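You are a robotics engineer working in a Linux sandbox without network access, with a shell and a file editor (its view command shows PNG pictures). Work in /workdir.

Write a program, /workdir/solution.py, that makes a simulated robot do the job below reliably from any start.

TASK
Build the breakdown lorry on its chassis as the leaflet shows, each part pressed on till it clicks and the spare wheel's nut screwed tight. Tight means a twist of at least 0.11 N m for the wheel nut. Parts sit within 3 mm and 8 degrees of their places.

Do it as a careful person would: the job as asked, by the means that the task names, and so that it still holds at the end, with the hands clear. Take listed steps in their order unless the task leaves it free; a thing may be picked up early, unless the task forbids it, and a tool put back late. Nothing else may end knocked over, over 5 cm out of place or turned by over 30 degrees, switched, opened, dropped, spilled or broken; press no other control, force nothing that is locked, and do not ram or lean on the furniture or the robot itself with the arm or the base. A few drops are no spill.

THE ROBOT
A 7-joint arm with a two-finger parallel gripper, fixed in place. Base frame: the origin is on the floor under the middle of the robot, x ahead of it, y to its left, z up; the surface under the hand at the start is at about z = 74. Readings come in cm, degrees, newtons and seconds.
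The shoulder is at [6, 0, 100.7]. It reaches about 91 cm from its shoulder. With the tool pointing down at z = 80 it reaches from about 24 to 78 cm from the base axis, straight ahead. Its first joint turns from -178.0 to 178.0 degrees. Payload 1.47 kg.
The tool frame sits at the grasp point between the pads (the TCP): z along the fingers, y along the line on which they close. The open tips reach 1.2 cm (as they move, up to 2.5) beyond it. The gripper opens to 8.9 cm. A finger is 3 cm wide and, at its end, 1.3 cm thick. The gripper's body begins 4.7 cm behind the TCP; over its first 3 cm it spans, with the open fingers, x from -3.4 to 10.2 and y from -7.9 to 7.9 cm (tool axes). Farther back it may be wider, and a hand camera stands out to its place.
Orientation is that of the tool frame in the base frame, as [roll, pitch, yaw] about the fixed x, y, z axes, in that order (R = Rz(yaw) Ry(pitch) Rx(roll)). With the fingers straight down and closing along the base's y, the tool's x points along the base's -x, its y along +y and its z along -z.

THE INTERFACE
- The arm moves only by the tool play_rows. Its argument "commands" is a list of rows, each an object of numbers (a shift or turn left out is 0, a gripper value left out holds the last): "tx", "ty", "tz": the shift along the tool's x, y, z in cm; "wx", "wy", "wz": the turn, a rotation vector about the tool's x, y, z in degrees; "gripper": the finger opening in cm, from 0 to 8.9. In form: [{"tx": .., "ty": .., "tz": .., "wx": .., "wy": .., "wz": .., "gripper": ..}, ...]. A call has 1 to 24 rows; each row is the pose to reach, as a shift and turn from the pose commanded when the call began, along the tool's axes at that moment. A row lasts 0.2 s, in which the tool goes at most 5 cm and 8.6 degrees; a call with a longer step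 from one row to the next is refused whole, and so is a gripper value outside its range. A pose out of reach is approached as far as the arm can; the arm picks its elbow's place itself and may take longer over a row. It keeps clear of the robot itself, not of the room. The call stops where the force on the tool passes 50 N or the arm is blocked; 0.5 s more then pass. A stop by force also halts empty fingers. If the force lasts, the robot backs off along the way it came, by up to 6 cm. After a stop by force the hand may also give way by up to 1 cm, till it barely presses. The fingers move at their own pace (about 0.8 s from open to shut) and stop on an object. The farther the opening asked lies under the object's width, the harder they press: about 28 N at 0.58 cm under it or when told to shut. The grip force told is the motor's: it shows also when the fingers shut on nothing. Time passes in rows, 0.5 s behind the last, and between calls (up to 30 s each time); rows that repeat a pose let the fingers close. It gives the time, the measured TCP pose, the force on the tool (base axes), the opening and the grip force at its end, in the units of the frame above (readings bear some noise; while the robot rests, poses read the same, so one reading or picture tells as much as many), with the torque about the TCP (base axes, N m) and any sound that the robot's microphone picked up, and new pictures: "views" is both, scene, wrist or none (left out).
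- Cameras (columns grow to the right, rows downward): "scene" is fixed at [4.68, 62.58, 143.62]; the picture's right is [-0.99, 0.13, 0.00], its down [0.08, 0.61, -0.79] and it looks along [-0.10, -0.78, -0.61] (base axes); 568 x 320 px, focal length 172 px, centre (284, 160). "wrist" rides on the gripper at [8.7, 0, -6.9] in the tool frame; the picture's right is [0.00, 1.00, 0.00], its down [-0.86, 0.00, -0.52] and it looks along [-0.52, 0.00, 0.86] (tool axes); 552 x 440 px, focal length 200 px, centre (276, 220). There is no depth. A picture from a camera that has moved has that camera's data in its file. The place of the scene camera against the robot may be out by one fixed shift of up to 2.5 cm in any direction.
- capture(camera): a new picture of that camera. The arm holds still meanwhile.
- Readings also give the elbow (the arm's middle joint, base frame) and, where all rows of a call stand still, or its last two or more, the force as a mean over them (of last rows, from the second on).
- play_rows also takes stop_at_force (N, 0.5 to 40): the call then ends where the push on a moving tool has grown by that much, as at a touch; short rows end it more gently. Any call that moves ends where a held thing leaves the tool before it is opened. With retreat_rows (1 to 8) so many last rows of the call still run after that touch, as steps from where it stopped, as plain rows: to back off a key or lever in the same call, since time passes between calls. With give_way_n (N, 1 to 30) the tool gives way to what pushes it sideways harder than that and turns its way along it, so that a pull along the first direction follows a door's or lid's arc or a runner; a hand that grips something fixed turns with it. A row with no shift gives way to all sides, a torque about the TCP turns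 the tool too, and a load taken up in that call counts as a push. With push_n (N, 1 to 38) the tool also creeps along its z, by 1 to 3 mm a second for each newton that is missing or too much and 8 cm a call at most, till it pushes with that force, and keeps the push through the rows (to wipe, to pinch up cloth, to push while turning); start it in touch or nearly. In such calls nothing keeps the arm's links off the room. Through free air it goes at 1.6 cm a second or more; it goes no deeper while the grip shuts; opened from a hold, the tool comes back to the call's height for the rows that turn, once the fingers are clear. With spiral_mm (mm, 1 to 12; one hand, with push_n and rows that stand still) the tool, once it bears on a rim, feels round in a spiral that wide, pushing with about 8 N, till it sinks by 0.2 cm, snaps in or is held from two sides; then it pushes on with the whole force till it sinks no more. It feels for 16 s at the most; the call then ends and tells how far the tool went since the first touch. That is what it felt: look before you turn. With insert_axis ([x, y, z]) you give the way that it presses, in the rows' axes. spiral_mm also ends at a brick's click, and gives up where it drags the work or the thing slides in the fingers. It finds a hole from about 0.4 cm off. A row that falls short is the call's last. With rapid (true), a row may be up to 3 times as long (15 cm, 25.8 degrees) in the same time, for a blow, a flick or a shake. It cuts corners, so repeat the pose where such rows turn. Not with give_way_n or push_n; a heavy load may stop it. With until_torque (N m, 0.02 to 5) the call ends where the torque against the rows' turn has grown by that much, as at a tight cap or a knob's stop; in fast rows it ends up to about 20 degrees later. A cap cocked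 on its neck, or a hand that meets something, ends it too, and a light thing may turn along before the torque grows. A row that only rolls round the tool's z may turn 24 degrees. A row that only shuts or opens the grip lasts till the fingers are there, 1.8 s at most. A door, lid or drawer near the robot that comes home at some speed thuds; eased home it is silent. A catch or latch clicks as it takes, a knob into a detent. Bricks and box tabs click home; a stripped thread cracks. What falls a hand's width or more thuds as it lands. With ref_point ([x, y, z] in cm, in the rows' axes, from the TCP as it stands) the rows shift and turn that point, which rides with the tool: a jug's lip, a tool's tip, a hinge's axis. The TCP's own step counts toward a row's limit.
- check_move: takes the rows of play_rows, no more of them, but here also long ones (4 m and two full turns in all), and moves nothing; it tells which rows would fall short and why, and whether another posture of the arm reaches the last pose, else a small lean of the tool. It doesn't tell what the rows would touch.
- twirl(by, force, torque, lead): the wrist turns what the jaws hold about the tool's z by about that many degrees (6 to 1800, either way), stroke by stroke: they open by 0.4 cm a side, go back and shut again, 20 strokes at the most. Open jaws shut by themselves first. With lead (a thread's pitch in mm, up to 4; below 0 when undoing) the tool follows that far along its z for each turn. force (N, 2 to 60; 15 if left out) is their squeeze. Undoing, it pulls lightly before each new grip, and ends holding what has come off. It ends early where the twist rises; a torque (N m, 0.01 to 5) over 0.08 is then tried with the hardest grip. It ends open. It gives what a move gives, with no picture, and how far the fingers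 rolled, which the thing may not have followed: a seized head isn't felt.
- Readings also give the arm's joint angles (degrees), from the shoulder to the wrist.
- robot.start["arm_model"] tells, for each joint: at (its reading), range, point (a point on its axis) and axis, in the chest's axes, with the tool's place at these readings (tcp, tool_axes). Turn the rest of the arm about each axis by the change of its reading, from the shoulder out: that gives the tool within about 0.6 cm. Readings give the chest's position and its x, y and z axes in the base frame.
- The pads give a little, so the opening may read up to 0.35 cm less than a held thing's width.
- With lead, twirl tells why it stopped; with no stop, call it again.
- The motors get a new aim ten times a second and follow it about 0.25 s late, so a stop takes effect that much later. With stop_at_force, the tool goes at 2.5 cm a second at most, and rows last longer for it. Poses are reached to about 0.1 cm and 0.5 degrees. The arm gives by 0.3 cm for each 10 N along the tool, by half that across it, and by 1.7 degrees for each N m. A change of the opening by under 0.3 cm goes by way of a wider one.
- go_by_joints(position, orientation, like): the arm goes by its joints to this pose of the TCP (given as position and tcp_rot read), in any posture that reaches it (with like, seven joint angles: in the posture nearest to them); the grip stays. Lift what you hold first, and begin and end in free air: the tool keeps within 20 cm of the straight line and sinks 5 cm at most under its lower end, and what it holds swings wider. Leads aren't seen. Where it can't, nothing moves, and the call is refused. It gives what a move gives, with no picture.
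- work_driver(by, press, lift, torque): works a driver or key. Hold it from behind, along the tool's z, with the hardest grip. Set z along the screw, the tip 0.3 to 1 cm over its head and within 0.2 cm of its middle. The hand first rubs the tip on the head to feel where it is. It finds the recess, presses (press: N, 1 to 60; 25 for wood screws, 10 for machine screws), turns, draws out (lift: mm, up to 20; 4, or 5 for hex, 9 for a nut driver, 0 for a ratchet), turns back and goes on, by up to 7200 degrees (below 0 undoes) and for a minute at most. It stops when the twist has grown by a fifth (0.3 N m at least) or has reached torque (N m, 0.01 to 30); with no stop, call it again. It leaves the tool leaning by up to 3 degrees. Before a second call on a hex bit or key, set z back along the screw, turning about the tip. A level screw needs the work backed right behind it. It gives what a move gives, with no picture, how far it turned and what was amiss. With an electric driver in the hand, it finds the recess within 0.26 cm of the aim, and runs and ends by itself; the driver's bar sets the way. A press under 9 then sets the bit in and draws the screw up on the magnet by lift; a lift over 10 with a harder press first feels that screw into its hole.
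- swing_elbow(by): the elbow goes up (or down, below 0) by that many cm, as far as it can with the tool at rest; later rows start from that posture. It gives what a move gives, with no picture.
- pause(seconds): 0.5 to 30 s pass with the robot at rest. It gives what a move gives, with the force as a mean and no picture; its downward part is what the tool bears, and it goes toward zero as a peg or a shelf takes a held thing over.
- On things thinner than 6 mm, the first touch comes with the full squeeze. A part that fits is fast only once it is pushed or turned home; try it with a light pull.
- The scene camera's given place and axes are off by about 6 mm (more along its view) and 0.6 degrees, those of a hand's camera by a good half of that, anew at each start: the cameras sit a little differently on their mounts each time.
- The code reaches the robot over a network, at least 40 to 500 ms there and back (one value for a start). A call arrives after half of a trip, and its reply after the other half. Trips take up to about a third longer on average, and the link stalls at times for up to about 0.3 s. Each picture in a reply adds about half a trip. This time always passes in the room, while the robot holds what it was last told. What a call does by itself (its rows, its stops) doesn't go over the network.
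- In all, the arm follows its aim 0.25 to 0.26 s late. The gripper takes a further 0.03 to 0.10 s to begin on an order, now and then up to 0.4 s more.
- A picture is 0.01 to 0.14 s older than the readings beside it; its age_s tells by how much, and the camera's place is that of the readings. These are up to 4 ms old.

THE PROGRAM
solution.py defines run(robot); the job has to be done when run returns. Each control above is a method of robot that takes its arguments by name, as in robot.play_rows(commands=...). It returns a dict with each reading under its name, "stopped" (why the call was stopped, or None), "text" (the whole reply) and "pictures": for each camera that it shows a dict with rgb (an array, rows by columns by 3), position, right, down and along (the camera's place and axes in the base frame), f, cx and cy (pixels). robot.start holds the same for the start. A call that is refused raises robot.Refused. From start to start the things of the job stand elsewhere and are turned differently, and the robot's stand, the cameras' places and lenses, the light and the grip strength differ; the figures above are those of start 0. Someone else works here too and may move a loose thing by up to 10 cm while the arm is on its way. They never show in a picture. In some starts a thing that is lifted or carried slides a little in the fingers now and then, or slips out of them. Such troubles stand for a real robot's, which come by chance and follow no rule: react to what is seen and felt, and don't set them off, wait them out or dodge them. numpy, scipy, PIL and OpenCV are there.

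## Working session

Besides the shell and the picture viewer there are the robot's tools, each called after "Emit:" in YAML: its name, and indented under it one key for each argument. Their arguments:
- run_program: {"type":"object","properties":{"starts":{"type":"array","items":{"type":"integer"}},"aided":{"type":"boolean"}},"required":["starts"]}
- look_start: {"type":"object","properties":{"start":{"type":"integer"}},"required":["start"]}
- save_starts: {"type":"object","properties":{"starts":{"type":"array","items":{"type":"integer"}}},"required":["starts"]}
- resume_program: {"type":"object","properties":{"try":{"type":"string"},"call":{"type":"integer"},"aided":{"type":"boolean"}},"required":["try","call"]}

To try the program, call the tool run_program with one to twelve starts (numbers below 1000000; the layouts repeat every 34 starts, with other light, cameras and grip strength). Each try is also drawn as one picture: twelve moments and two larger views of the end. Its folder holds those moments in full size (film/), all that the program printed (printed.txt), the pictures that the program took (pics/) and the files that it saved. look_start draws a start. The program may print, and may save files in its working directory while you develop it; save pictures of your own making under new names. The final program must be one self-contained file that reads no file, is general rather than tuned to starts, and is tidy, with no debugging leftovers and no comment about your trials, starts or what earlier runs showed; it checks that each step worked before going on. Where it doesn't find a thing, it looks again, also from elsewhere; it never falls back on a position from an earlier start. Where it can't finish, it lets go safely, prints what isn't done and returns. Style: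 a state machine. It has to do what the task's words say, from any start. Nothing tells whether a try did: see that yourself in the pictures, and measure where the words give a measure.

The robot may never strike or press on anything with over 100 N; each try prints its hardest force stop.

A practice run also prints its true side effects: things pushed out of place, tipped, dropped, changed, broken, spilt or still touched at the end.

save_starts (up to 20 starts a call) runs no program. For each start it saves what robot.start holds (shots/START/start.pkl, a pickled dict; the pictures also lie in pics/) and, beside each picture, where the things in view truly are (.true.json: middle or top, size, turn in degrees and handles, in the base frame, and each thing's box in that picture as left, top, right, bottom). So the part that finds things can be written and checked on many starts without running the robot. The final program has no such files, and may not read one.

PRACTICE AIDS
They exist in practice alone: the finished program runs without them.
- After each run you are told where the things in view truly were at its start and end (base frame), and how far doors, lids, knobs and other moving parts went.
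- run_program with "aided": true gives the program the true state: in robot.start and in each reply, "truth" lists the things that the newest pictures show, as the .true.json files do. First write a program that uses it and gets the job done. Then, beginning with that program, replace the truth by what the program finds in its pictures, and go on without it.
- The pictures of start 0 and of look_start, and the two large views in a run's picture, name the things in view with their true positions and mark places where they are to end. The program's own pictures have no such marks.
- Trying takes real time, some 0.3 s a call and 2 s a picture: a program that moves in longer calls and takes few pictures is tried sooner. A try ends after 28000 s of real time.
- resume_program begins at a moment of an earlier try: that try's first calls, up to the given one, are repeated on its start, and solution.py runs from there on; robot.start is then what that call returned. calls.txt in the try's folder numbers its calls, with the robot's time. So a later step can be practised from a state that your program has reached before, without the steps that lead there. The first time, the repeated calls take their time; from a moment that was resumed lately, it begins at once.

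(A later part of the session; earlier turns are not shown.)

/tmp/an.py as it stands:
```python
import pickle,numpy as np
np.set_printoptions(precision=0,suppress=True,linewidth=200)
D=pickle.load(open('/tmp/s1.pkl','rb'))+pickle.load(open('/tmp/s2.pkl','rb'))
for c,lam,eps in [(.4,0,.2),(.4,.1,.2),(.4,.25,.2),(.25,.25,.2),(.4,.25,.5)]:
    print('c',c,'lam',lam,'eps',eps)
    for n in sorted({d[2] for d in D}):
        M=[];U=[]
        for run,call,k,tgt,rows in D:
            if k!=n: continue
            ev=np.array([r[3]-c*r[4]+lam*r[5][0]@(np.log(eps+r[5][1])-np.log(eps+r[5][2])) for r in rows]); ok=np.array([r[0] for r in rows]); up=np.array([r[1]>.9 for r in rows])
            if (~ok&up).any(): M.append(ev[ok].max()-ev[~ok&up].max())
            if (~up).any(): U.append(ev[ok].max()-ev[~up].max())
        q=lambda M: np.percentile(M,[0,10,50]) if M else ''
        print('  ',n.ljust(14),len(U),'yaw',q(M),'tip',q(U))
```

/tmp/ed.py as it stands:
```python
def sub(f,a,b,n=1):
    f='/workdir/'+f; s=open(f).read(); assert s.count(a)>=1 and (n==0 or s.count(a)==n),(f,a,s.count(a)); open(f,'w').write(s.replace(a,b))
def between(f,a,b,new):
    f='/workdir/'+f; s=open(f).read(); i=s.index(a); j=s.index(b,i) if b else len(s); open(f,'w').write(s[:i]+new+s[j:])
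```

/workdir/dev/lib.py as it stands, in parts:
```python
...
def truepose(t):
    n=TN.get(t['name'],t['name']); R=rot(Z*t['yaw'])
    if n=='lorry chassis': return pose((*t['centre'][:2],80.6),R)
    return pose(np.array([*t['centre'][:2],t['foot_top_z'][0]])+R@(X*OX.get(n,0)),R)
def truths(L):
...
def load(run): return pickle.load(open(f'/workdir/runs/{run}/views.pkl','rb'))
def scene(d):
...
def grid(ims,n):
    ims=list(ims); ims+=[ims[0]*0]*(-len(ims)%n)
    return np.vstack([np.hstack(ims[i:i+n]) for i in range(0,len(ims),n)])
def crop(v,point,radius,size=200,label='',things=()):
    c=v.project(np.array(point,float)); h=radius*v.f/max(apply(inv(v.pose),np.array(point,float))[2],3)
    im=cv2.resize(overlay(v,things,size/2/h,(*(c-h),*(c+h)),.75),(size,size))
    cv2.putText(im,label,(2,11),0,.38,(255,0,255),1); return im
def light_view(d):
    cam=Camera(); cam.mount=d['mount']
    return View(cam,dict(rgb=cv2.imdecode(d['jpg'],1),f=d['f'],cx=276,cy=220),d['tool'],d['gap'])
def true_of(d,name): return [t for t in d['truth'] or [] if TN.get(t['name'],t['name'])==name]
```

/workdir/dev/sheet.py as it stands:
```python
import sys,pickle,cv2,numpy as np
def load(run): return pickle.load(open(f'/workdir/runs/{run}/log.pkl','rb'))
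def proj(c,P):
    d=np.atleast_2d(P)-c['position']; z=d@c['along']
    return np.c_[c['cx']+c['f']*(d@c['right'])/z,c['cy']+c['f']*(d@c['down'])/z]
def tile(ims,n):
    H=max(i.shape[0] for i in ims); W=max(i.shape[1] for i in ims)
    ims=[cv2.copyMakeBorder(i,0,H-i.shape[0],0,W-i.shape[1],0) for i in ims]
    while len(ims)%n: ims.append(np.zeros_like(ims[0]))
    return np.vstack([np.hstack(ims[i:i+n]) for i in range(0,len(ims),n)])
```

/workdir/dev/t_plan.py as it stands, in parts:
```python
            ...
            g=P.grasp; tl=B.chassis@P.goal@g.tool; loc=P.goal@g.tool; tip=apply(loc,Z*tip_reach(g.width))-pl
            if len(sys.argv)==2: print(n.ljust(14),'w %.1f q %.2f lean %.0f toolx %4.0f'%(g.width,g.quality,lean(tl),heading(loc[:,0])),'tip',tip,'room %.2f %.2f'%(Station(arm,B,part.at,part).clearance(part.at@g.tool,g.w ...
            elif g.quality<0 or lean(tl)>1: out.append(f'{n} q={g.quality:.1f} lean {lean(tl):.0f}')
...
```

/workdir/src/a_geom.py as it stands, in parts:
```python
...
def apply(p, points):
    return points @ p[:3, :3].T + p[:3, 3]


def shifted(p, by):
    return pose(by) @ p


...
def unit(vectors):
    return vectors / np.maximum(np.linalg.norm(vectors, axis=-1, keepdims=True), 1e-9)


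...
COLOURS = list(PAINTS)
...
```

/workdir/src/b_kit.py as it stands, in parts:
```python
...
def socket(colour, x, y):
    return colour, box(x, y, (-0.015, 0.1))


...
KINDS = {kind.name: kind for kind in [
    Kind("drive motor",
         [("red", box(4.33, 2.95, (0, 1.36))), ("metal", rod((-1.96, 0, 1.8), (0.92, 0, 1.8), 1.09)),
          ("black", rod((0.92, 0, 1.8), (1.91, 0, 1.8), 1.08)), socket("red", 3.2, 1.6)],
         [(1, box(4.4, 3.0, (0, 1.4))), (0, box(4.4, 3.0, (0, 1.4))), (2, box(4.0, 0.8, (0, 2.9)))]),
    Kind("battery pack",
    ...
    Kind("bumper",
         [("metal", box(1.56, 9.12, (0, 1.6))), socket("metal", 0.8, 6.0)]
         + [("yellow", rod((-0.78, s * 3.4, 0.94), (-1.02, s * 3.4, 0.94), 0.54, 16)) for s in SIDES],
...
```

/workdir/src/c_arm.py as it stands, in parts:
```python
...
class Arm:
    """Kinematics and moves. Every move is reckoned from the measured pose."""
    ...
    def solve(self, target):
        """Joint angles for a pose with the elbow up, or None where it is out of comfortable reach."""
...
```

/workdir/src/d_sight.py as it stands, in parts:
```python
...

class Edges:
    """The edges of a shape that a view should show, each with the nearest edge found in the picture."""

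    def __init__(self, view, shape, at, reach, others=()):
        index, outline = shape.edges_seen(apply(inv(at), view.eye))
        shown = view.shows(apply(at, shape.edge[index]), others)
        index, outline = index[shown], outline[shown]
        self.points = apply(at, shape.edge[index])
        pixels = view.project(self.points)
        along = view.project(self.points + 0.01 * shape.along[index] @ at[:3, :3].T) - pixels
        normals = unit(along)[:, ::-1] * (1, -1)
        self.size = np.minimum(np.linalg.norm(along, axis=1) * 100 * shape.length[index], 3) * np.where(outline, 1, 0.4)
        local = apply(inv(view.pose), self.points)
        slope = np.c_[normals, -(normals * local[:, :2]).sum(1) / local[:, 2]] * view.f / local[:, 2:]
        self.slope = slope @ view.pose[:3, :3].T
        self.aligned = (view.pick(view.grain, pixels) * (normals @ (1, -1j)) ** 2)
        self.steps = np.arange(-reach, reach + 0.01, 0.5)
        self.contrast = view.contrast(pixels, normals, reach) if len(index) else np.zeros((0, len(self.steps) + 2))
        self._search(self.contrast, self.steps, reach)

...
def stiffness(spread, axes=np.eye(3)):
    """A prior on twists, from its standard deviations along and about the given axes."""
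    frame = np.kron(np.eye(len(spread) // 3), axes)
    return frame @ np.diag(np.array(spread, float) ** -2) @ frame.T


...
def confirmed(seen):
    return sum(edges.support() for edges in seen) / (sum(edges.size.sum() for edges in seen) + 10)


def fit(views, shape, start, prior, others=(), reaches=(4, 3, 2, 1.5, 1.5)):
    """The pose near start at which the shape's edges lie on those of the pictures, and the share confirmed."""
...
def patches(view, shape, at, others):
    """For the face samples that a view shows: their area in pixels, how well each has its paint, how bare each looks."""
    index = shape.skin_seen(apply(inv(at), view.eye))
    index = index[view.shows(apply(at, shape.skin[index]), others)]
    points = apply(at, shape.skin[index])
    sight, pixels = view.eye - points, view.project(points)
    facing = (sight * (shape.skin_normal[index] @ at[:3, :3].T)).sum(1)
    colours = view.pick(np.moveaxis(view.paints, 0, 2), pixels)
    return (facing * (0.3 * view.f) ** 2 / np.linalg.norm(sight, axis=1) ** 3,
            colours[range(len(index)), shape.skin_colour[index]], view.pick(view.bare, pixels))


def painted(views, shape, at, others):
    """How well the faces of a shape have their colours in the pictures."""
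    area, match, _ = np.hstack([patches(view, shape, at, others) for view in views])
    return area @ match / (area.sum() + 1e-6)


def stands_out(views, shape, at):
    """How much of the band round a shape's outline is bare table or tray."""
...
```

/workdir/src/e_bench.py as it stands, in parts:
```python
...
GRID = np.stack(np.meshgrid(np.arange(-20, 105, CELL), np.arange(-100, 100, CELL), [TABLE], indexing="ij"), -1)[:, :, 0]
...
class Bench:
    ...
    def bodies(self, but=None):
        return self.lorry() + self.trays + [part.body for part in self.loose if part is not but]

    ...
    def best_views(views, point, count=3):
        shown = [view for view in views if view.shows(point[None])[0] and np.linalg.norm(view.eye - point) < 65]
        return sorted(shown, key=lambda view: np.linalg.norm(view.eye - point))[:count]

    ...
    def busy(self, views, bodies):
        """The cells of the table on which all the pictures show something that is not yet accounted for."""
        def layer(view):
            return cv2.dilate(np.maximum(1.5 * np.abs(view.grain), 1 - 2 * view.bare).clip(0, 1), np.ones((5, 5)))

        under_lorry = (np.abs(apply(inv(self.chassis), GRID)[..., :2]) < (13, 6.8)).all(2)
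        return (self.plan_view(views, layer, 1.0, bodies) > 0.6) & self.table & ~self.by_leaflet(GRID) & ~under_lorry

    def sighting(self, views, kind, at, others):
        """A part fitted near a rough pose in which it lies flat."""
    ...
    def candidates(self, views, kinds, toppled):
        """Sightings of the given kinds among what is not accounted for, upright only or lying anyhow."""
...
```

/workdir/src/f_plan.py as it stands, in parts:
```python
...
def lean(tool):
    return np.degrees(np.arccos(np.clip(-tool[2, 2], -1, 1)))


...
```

```bash
cd /workdir && python - <<'E'
import sys; sys.path.insert(0,'/tmp')
from ed import *
sub('src/b_kit.py','socket("metal", 0.8, 6.0)','socket("grey", 0.8, 6.0)')
sub('src/d_sight.py','''        self.size = np.minimum(np.linalg.norm(along, axis=1) * 100 * shape.length[index], 3) * np.where(outline, 1, 0.4)
''','''        length = np.minimum(np.linalg.norm(along, axis=1) * 100 * shape.length[index], 3)
        self.size = length / crowding(pixels, length) * np.where(outline, 1, 0.6)
''')
sub('src/d_sight.py','''class Edges:''','''def crowding(pixels, length):
    """How many edges run close together at each of their samples."""
    if not len(pixels):
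        return 1
    column, row = (pixels - pixels.min(0) + 4).astype(int).T
    ink = np.zeros((row.max() + 5, column.max() + 5))
    np.add.at(ink, (row, column), length)
    return np.maximum(3.5 * cv2.GaussianBlur(ink, (0, 0), 1.4)[row, column], 1)


class Edges:''')
sub('src/d_sight.py','''    facing = (sight * (shape.skin_normal[index] @ at[:3, :3].T)).sum(1)
''','''    facing = (unit(sight) * (shape.skin_normal[index] @ at[:3, :3].T)).sum(1)
''')
sub('src/d_sight.py','''    return (facing * (0.3 * view.f) ** 2 / np.linalg.norm(sight, axis=1) ** 3,''','''    return (facing * (0.3 * view.f) ** 2 / (sight ** 2).sum(1),''')
E
export OPENBLAS_NUM_THREADS=1 MALLOC_MMAP_THRESHOLD_=1000000000 MALLOC_TRIM_THRESHOLD_=1000000000; time (python dev/t_study.py /tmp/s1.pkl 010_start17 011_start0 011_start12 & python dev/t_study.py /tmp/s2.pkl 011_start14 011_start19 011_start22 011_start25; wait); sed -i 's/for c,lam,eps in .*/for c,lam,eps in [(.4,0,.2),(.4,.25,.2),(.55,.25,.2)]:/' /tmp/an.py; cat >> /tmp/an.py <<'E'
c,lam,eps=.4,.25,.2
for run,call,k,tgt,rows in D:
    if k not in('bonnet','bumper','crane post'): continue
    e=np.array([r[3]-c*r[4] for r in rows]); p=np.array([lam*r[5][0]@(np.log(eps+r[5][1])-np.log(eps+r[5][2])) for r in rows]); ok=np.array([r[0] for r in rows])
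    ev=e+p; i=np.flatnonzero(ok)[ev[ok].argmax()]; j=np.flatnonzero(~ok)[ev[~ok].argmax()]
    if ev[i]-ev[j]<8: print(run,call,k,tgt,'up %.0f edge %.0f col %.0f'%(rows[j][1],e[i]-e[j],p[i]-p[j]))
E
python /tmp/an.py
```

```text
c 0.4 lam 0 eps 0.2
   battery pack   7 yaw [63. 72. 86.] tip [35. 42. 49.]
   bonnet         20 yaw [-17. -10.   3.] tip [ 43.  70. 112.]
   bumper         13 yaw [-2. -1.  5.] tip [ 2.  6. 21.]
   cab            13 yaw [57. 74. 90.] tip [ 97. 211. 309.]
   crane jib      0 yaw [186. 199. 221.] tip 
   crane post     3 yaw [5. 6. 8.] tip [104. 117. 172.]
   dashboard      9 yaw [27. 27. 58.] tip [55. 66. 86.]
   drive motor    7 yaw [13. 13. 15.] tip [43. 52. 78.]
   exhaust stack  10 yaw  tip [75. 75. 86.]
   light bar      6 yaw  tip [ 7. 13. 26.]
   seat           0 yaw [36. 40. 54.] tip 
c 0.4 lam 0.25 eps 0.2
   battery pack   7 yaw [ 97.  98. 131.] tip [51. 53. 64.]
   bonnet         20 yaw [-30. -16.  58.] tip [ 91. 107. 253.]
   bumper         13 yaw [-1.  0. 19.] tip [-6. -6. 16.]
   cab            13 yaw [102. 136. 175.] tip [739. 791. 986.]
   crane jib      0 yaw [661. 677. 752.] tip 
   crane post     3 yaw [ 4.  8. 22.] tip [210. 229. 305.]
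   dashboard      9 yaw [ 45.  54. 137.] tip [ 84.  88. 180.]
   drive motor    7 yaw [69. 71. 89.] tip [211. 223. 281.]
   exhaust stack  10 yaw  tip [217. 228. 307.]
   light bar      6 yaw  tip [122. 124. 233.]
   seat           0 yaw [ 64.  90. 115.] tip 
c 0.55 lam 0.25 eps 0.2
   battery pack   7 yaw [ 97.  98. 131.] tip [62. 63. 73.]
   bonnet         20 yaw [-33. -19.  58.] tip [134. 152. 310.]
   bumper         13 yaw [-2.  1. 18.] tip [-7. -6. 16.]
   cab            13 yaw [ 94. 125. 164.] tip [729. 795. 980.]
   crane jib      0 yaw [651. 679. 737.] tip 
   crane post     3 yaw [ 4.  8. 22.] tip [192. 208. 275.]
   dashboard      9 yaw [ 46.  55. 137.] tip [ 81.  85. 180.]
   drive motor    7 yaw [69. 71. 88.] tip [212. 221. 281.]
   exhaust stack  10 yaw  tip [217. 227. 305.]
   light bar      6 yaw  tip [125. 127. 237.]
   seat           0 yaw [ 64.  90. 114.] tip 
010_start17 16 bumper False up -0 edge 2 col -8
010_start17 64 bonnet False up 1 edge -5 col -2
010_start17 183 bonnet True up 1 edge -9 col 5
011_start0 123 bumper True up -0 edge 13 col -7
011_start0 142 bonnet True up 1 edge -7 col -8
011_start0 317 crane post True up 1 edge 5 col -1
011_start12 142 bonnet True up 1 edge -9 col 1
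011_start14 33 bonnet False up 1 edge -9 col -1
011_start19 32 bonnet False up 1 edge -2 col -26
011_start22 128 bumper True up 1 edge 81 col -87
011_start25 35 bumper False up -0 edge 5 col -10
011_start25 145 bonnet True up 1 edge -17 col -13
real	1m52.088s
user	3m6.649s
sys	0m13.540s
```

```bash
cd /workdir && cat > /tmp/a.py <<'E'
import sys; sys.path.insert(0,'/workdir/dev')
from lib import *
ims=[]
for run,call,n in [('011_start0',142,'bonnet'),('011_start12',142,'bonnet'),('011_start25',145,'bonnet'),('011_start19',32,'bonnet'),('011_start22',128,'bumper'),('011_start0',123,'bumper')]:
    L=load(run); i=[k for k,d in enumerate(L) if d['call']==call][0]; t=true_of(L[i],n)[0]; k=KINDS[n]
    V=[light_view(d) for d in L[i-1:i+1]]; at=fit(V,k.shape,truepose(t),stiffness((1,1,.003,.02,.02,3)))[0]
    for v in V: ims+=[crop(v,t['centre'],5,250,f'{run} {call}'),crop(v,t['centre'],5,250,'',[(k.shape,at)])]
cv2.imwrite('/tmp/o.png',grid(ims,6)[:])
E
python /tmp/a.py
```

```text
(no output)
```

View /tmp/o.png

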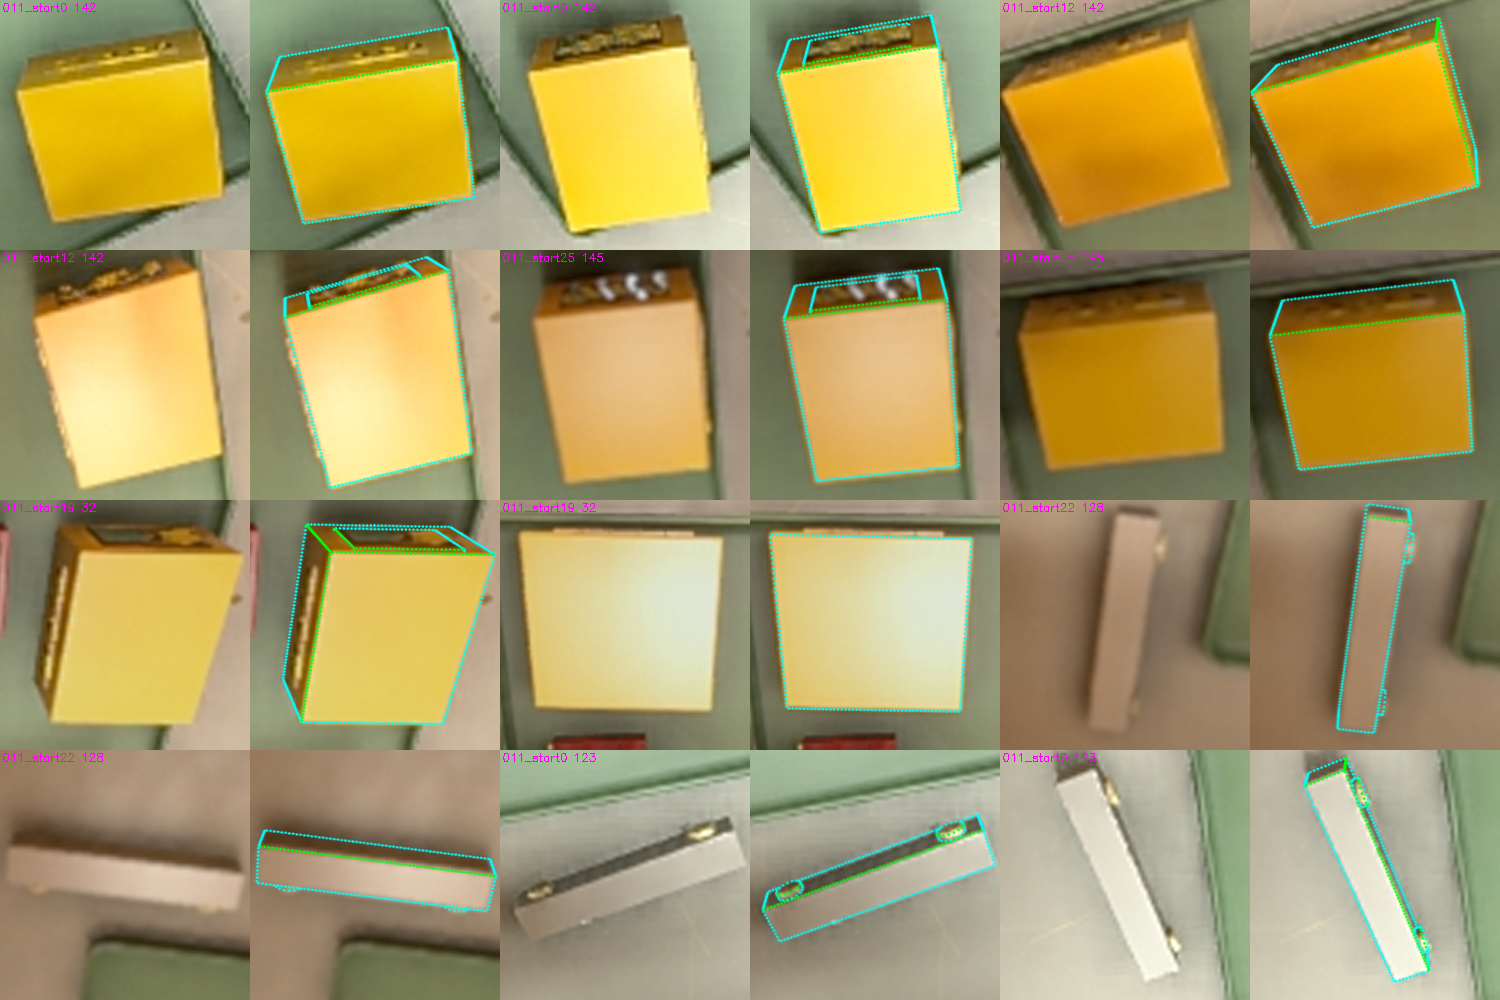

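```bash
cd /workdir && export OPENBLAS_NUM_THREADS=1 MALLOC_MMAP_THRESHOLD_=1000000000 MALLOC_TRIM_THRESHOLD_=1000000000; grep -n "RAISED" -B3 runs/011_start22/trace.txt | cut -c1-160 | sed -n 5,22p; cat > /tmp/a.py <<'E'
import sys; sys.path.insert(0,'/workdir/dev')
from lib import *
S,model=pickle.load(open('/workdir/runs/011_start22/snaps.pkl','rb'))
class R: pass
r=R(); r.start=pickle.load(open('/workdir/shots/22/start.pkl','rb')); arm=Arm(r)
print(arm.limits.T)
last=None
for d in S:
    if d['state']=='carry' and d['call']>140 and (last is None or d['call']-last>4):
        t,w,goal,final=d['plan']; a=d['part'][1]@t; b=(d['chassis']@goal if final else goal)@t
        print(d['call'],a[:3,3],'%.0f'%lean(a),arm.solve(a),'->',b[:3,3],'%.0f'%lean(b),arm.solve(b),arm.solve(shifted(b,10*Z)))
    if d['state']=='carry': last=d['call']
for run,name in (('011_start25','light bar'),('011_start22','exhaust stack')):
    L=load(run); _,B=scene(L[13]); V=[light_view(dict(d,mount=L[13]['mount'])) for d in L[:13]]
    k=KINDS[name]; print(name,COLOURS[k.paint])
    B.loose=[p for p in B.loose if p.kind is not k]
    T={tuple(t['centre']):t for d in L[:13] for t in true_of(d,name)}
    for t in T.values():
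        s=B.sighting(V,k,truepose(t),B.bodies()); near=B.best_views(V,s.middle)
        print(t['centre'],'score %.2f edges %.2f paint %.2f out %.2f'%(s.score,confirmed([Edges(v,k.shape,s.at,1.5) for v in near]),painted(near,k.shape,s.at,()),stands_out(near,k.shape,s.at)),'busy',(np.linalg.norm(GRID[B.busy(V,B.bodies())]-(*t['centre'][:2],74),axis=1)<.7).sum())
    for p in B.candidates(V,[k],False): print('  ',p.middle,'%.2f'%p.score)
E
python /tmp/a.py
```

```text
--
91-[216 654s] locate>prepare  views 4 scores [0.63 0.62 0.6  0.6 ] up -1.00 mid-true [-0.02  0.    0.03] tilt 180
92-[216 654s] prepare>approach final False w 1.6 q 0.00 lean 30 tip [0.   0.28 0.49]
93-[224 671s] grip>carry gap 1.61 force 23.3
94:[225 673s] carry RAISED Blocked('the arm fell short')
95-[226 675s] recover>carry 
96:[227 676s] carry RAISED Blocked('the arm fell short')
97-[228 678s] recover>carry 
98:[229 679s] carry RAISED Blocked('the arm fell short')
99-[230 681s] recover>carry 
100:[231 683s] carry RAISED Blocked('the arm fell short')
101-[232 684s] recover>carry 
102:[233 685s] carry RAISED Blocked('the arm fell short')
103-[234 687s] recover>carry 
104:[235 689s] carry RAISED Blocked('the arm fell short')
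105-[236 691s] recover>carry 
106:[237 692s] carry RAISED Blocked('the arm fell short')
107:[237 692s] recover RAISED Unfinished('the arm is blocked')
[[-170. -111. -170.    2. -170.  -90. -170.]
 [ 170.  113.  170.  176.  170.  173.  170.]]
142 [39.57 54.74 77.47] 30 [ 65.62  41.1   -1.32  96.12 -45.29  37.87 -80.56] -> [30.55 58.64 79.18] 60 [ 85.88  70.92  -1.04  48.07 -50.81  94.44 127.32] [ 86.23  61.08  -0.83  50.38 -51.61  99.47 121.64]
165 [34.15 56.56 79.9 ] 50 [  47.39   53.54    0.98   73.87   49.64   75.14 -126.72] -> [32.26 57.9  77.35] 30 [ 73.96  71.33  -0.47  37.35 -20.76  92.81 -43.33] None
183 [33.45 56.05 77.55] 30 [56.23 39.04  1.23 99.11 45.63 39.44 82.08] -> [34.31 54.58 79.78] 60 [  46.02   39.03    1.58  105.06   83.46   55.45 -137.53] [  46.09   26.83    1.14  107.65   77.43   57.5  -126.26]
204 [33.75 55.55 79.88] 50 [  50.24   37.11    1.6   103.72   73.74   47.42 -127.09] -> [33.68 57.08 77.35] 30 [55.07 62.6   0.5  53.77 24.08 82.46 48.15] [54.67 56.77  0.38 48.16 23.88 93.11 52.4 ]
224 [33.63 57.09 77.3 ] 30 [55.07 62.16  0.5  54.69 24.32 81.79 48.48] -> [30.6  58.33 79.53] 60 [ 85.78  69.32  -1.02  50.4  -50.86  93.92 127.83] [ 86.14  59.69  -0.81  52.26 -51.61  99.11 121.98]
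light bar black
[61.0, -26.2, 75.3] score 0.64 edges 0.62 paint 0.53 out 0.94 busy 5
exhaust stack grey
[43.0, -14.5, 78.3] score 0.49 edges 0.44 paint 0.45 out 0.74 busy 6
[43.0, -20.5, 78.3] score 0.50 edges 0.45 paint 0.44 out 0.82 busy 6
   [37.96 10.05 77.91] 0.06
   [ 43.06 -14.54  78.31] 0.50
   [58.69 -5.64 77.91] 0.25
```

```bash
cd /workdir && export OPENBLAS_NUM_THREADS=1 && cat > /tmp/a.py <<'E'
import sys; sys.path.insert(0,'/workdir/dev')
from lib import *
ims=[]; k=KINDS['exhaust stack']
L=load('011_start0')
for d in L:
    if d['part'] and d['part'][0]==k.name and d['call'] in(259,260,262,270,278,279):
        v=light_view(d); at=d['part'][1] if d['held'] is None else v.tool@d['held']; at=fit([v],k.shape,at,stiffness((1,1,.003,.02,.02,3)))[0]; c=apply(at,k.shape.middle)
        ims.append(np.vstack([crop(v,c,3.8,250,str(d['call'])),crop(v,c,3.8,250,'',[(k.shape,at)])]))
        a,m,b=patches(v,k.shape,at,()); print(d['call'],'%.2f %.2f'%(confirmed([Edges(v,k.shape,at,1.5)]),a@m/a.sum()))
top=grid(ims,6); ims=[]
for run in ('011_start12','011_start14','011_start19','011_start22','011_start25'):
  for d in load(run):
    if d['state']=='align':
        k=KINDS[d['part'][0]]; v=light_view(d); at=v.tool@d['held']; T=true_of(d,k.name)
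        if not T: continue
        t=min(T,key=lambda t:np.linalg.norm(t['centre']-at[:3,3]))
        if t['tilt']<45 and at[2,2]>.9 and (abs(at[2,3]-t['foot_top_z'][0])>.25 or t['tilt']>2): print(run,d['call'],k.name,at[:3,3]-truepose(t)[:3,3],t['tilt']); ims.append(crop(v,apply(at,k.shape.middle),k.shape.radius*1.3,250,f"{run} {d['call']}",[(k.shape,at)]))
cv2.imwrite('/tmp/o.png',np.vstack([top,grid(ims[:6],6)]))
E
python /tmp/a.py
```

```text
259 0.58 0.40
260 0.60 0.45
270 0.69 0.25
278 0.55 0.47
279 0.56 0.54
011_start19 60 dashboard [-0.05  0.02  0.36] 6
011_start19 115 seat [-0.07 -0.05  0.29] 0
011_start22 118 cab [-0.11  0.03 -0.55] 1
011_start25 44 drive motor [0.05 0.14 0.3 ] 2
011_start25 230 bonnet [-0.03  0.55  1.12] 20
011_start25 248 bonnet [0.06 0.   0.52] 3
```

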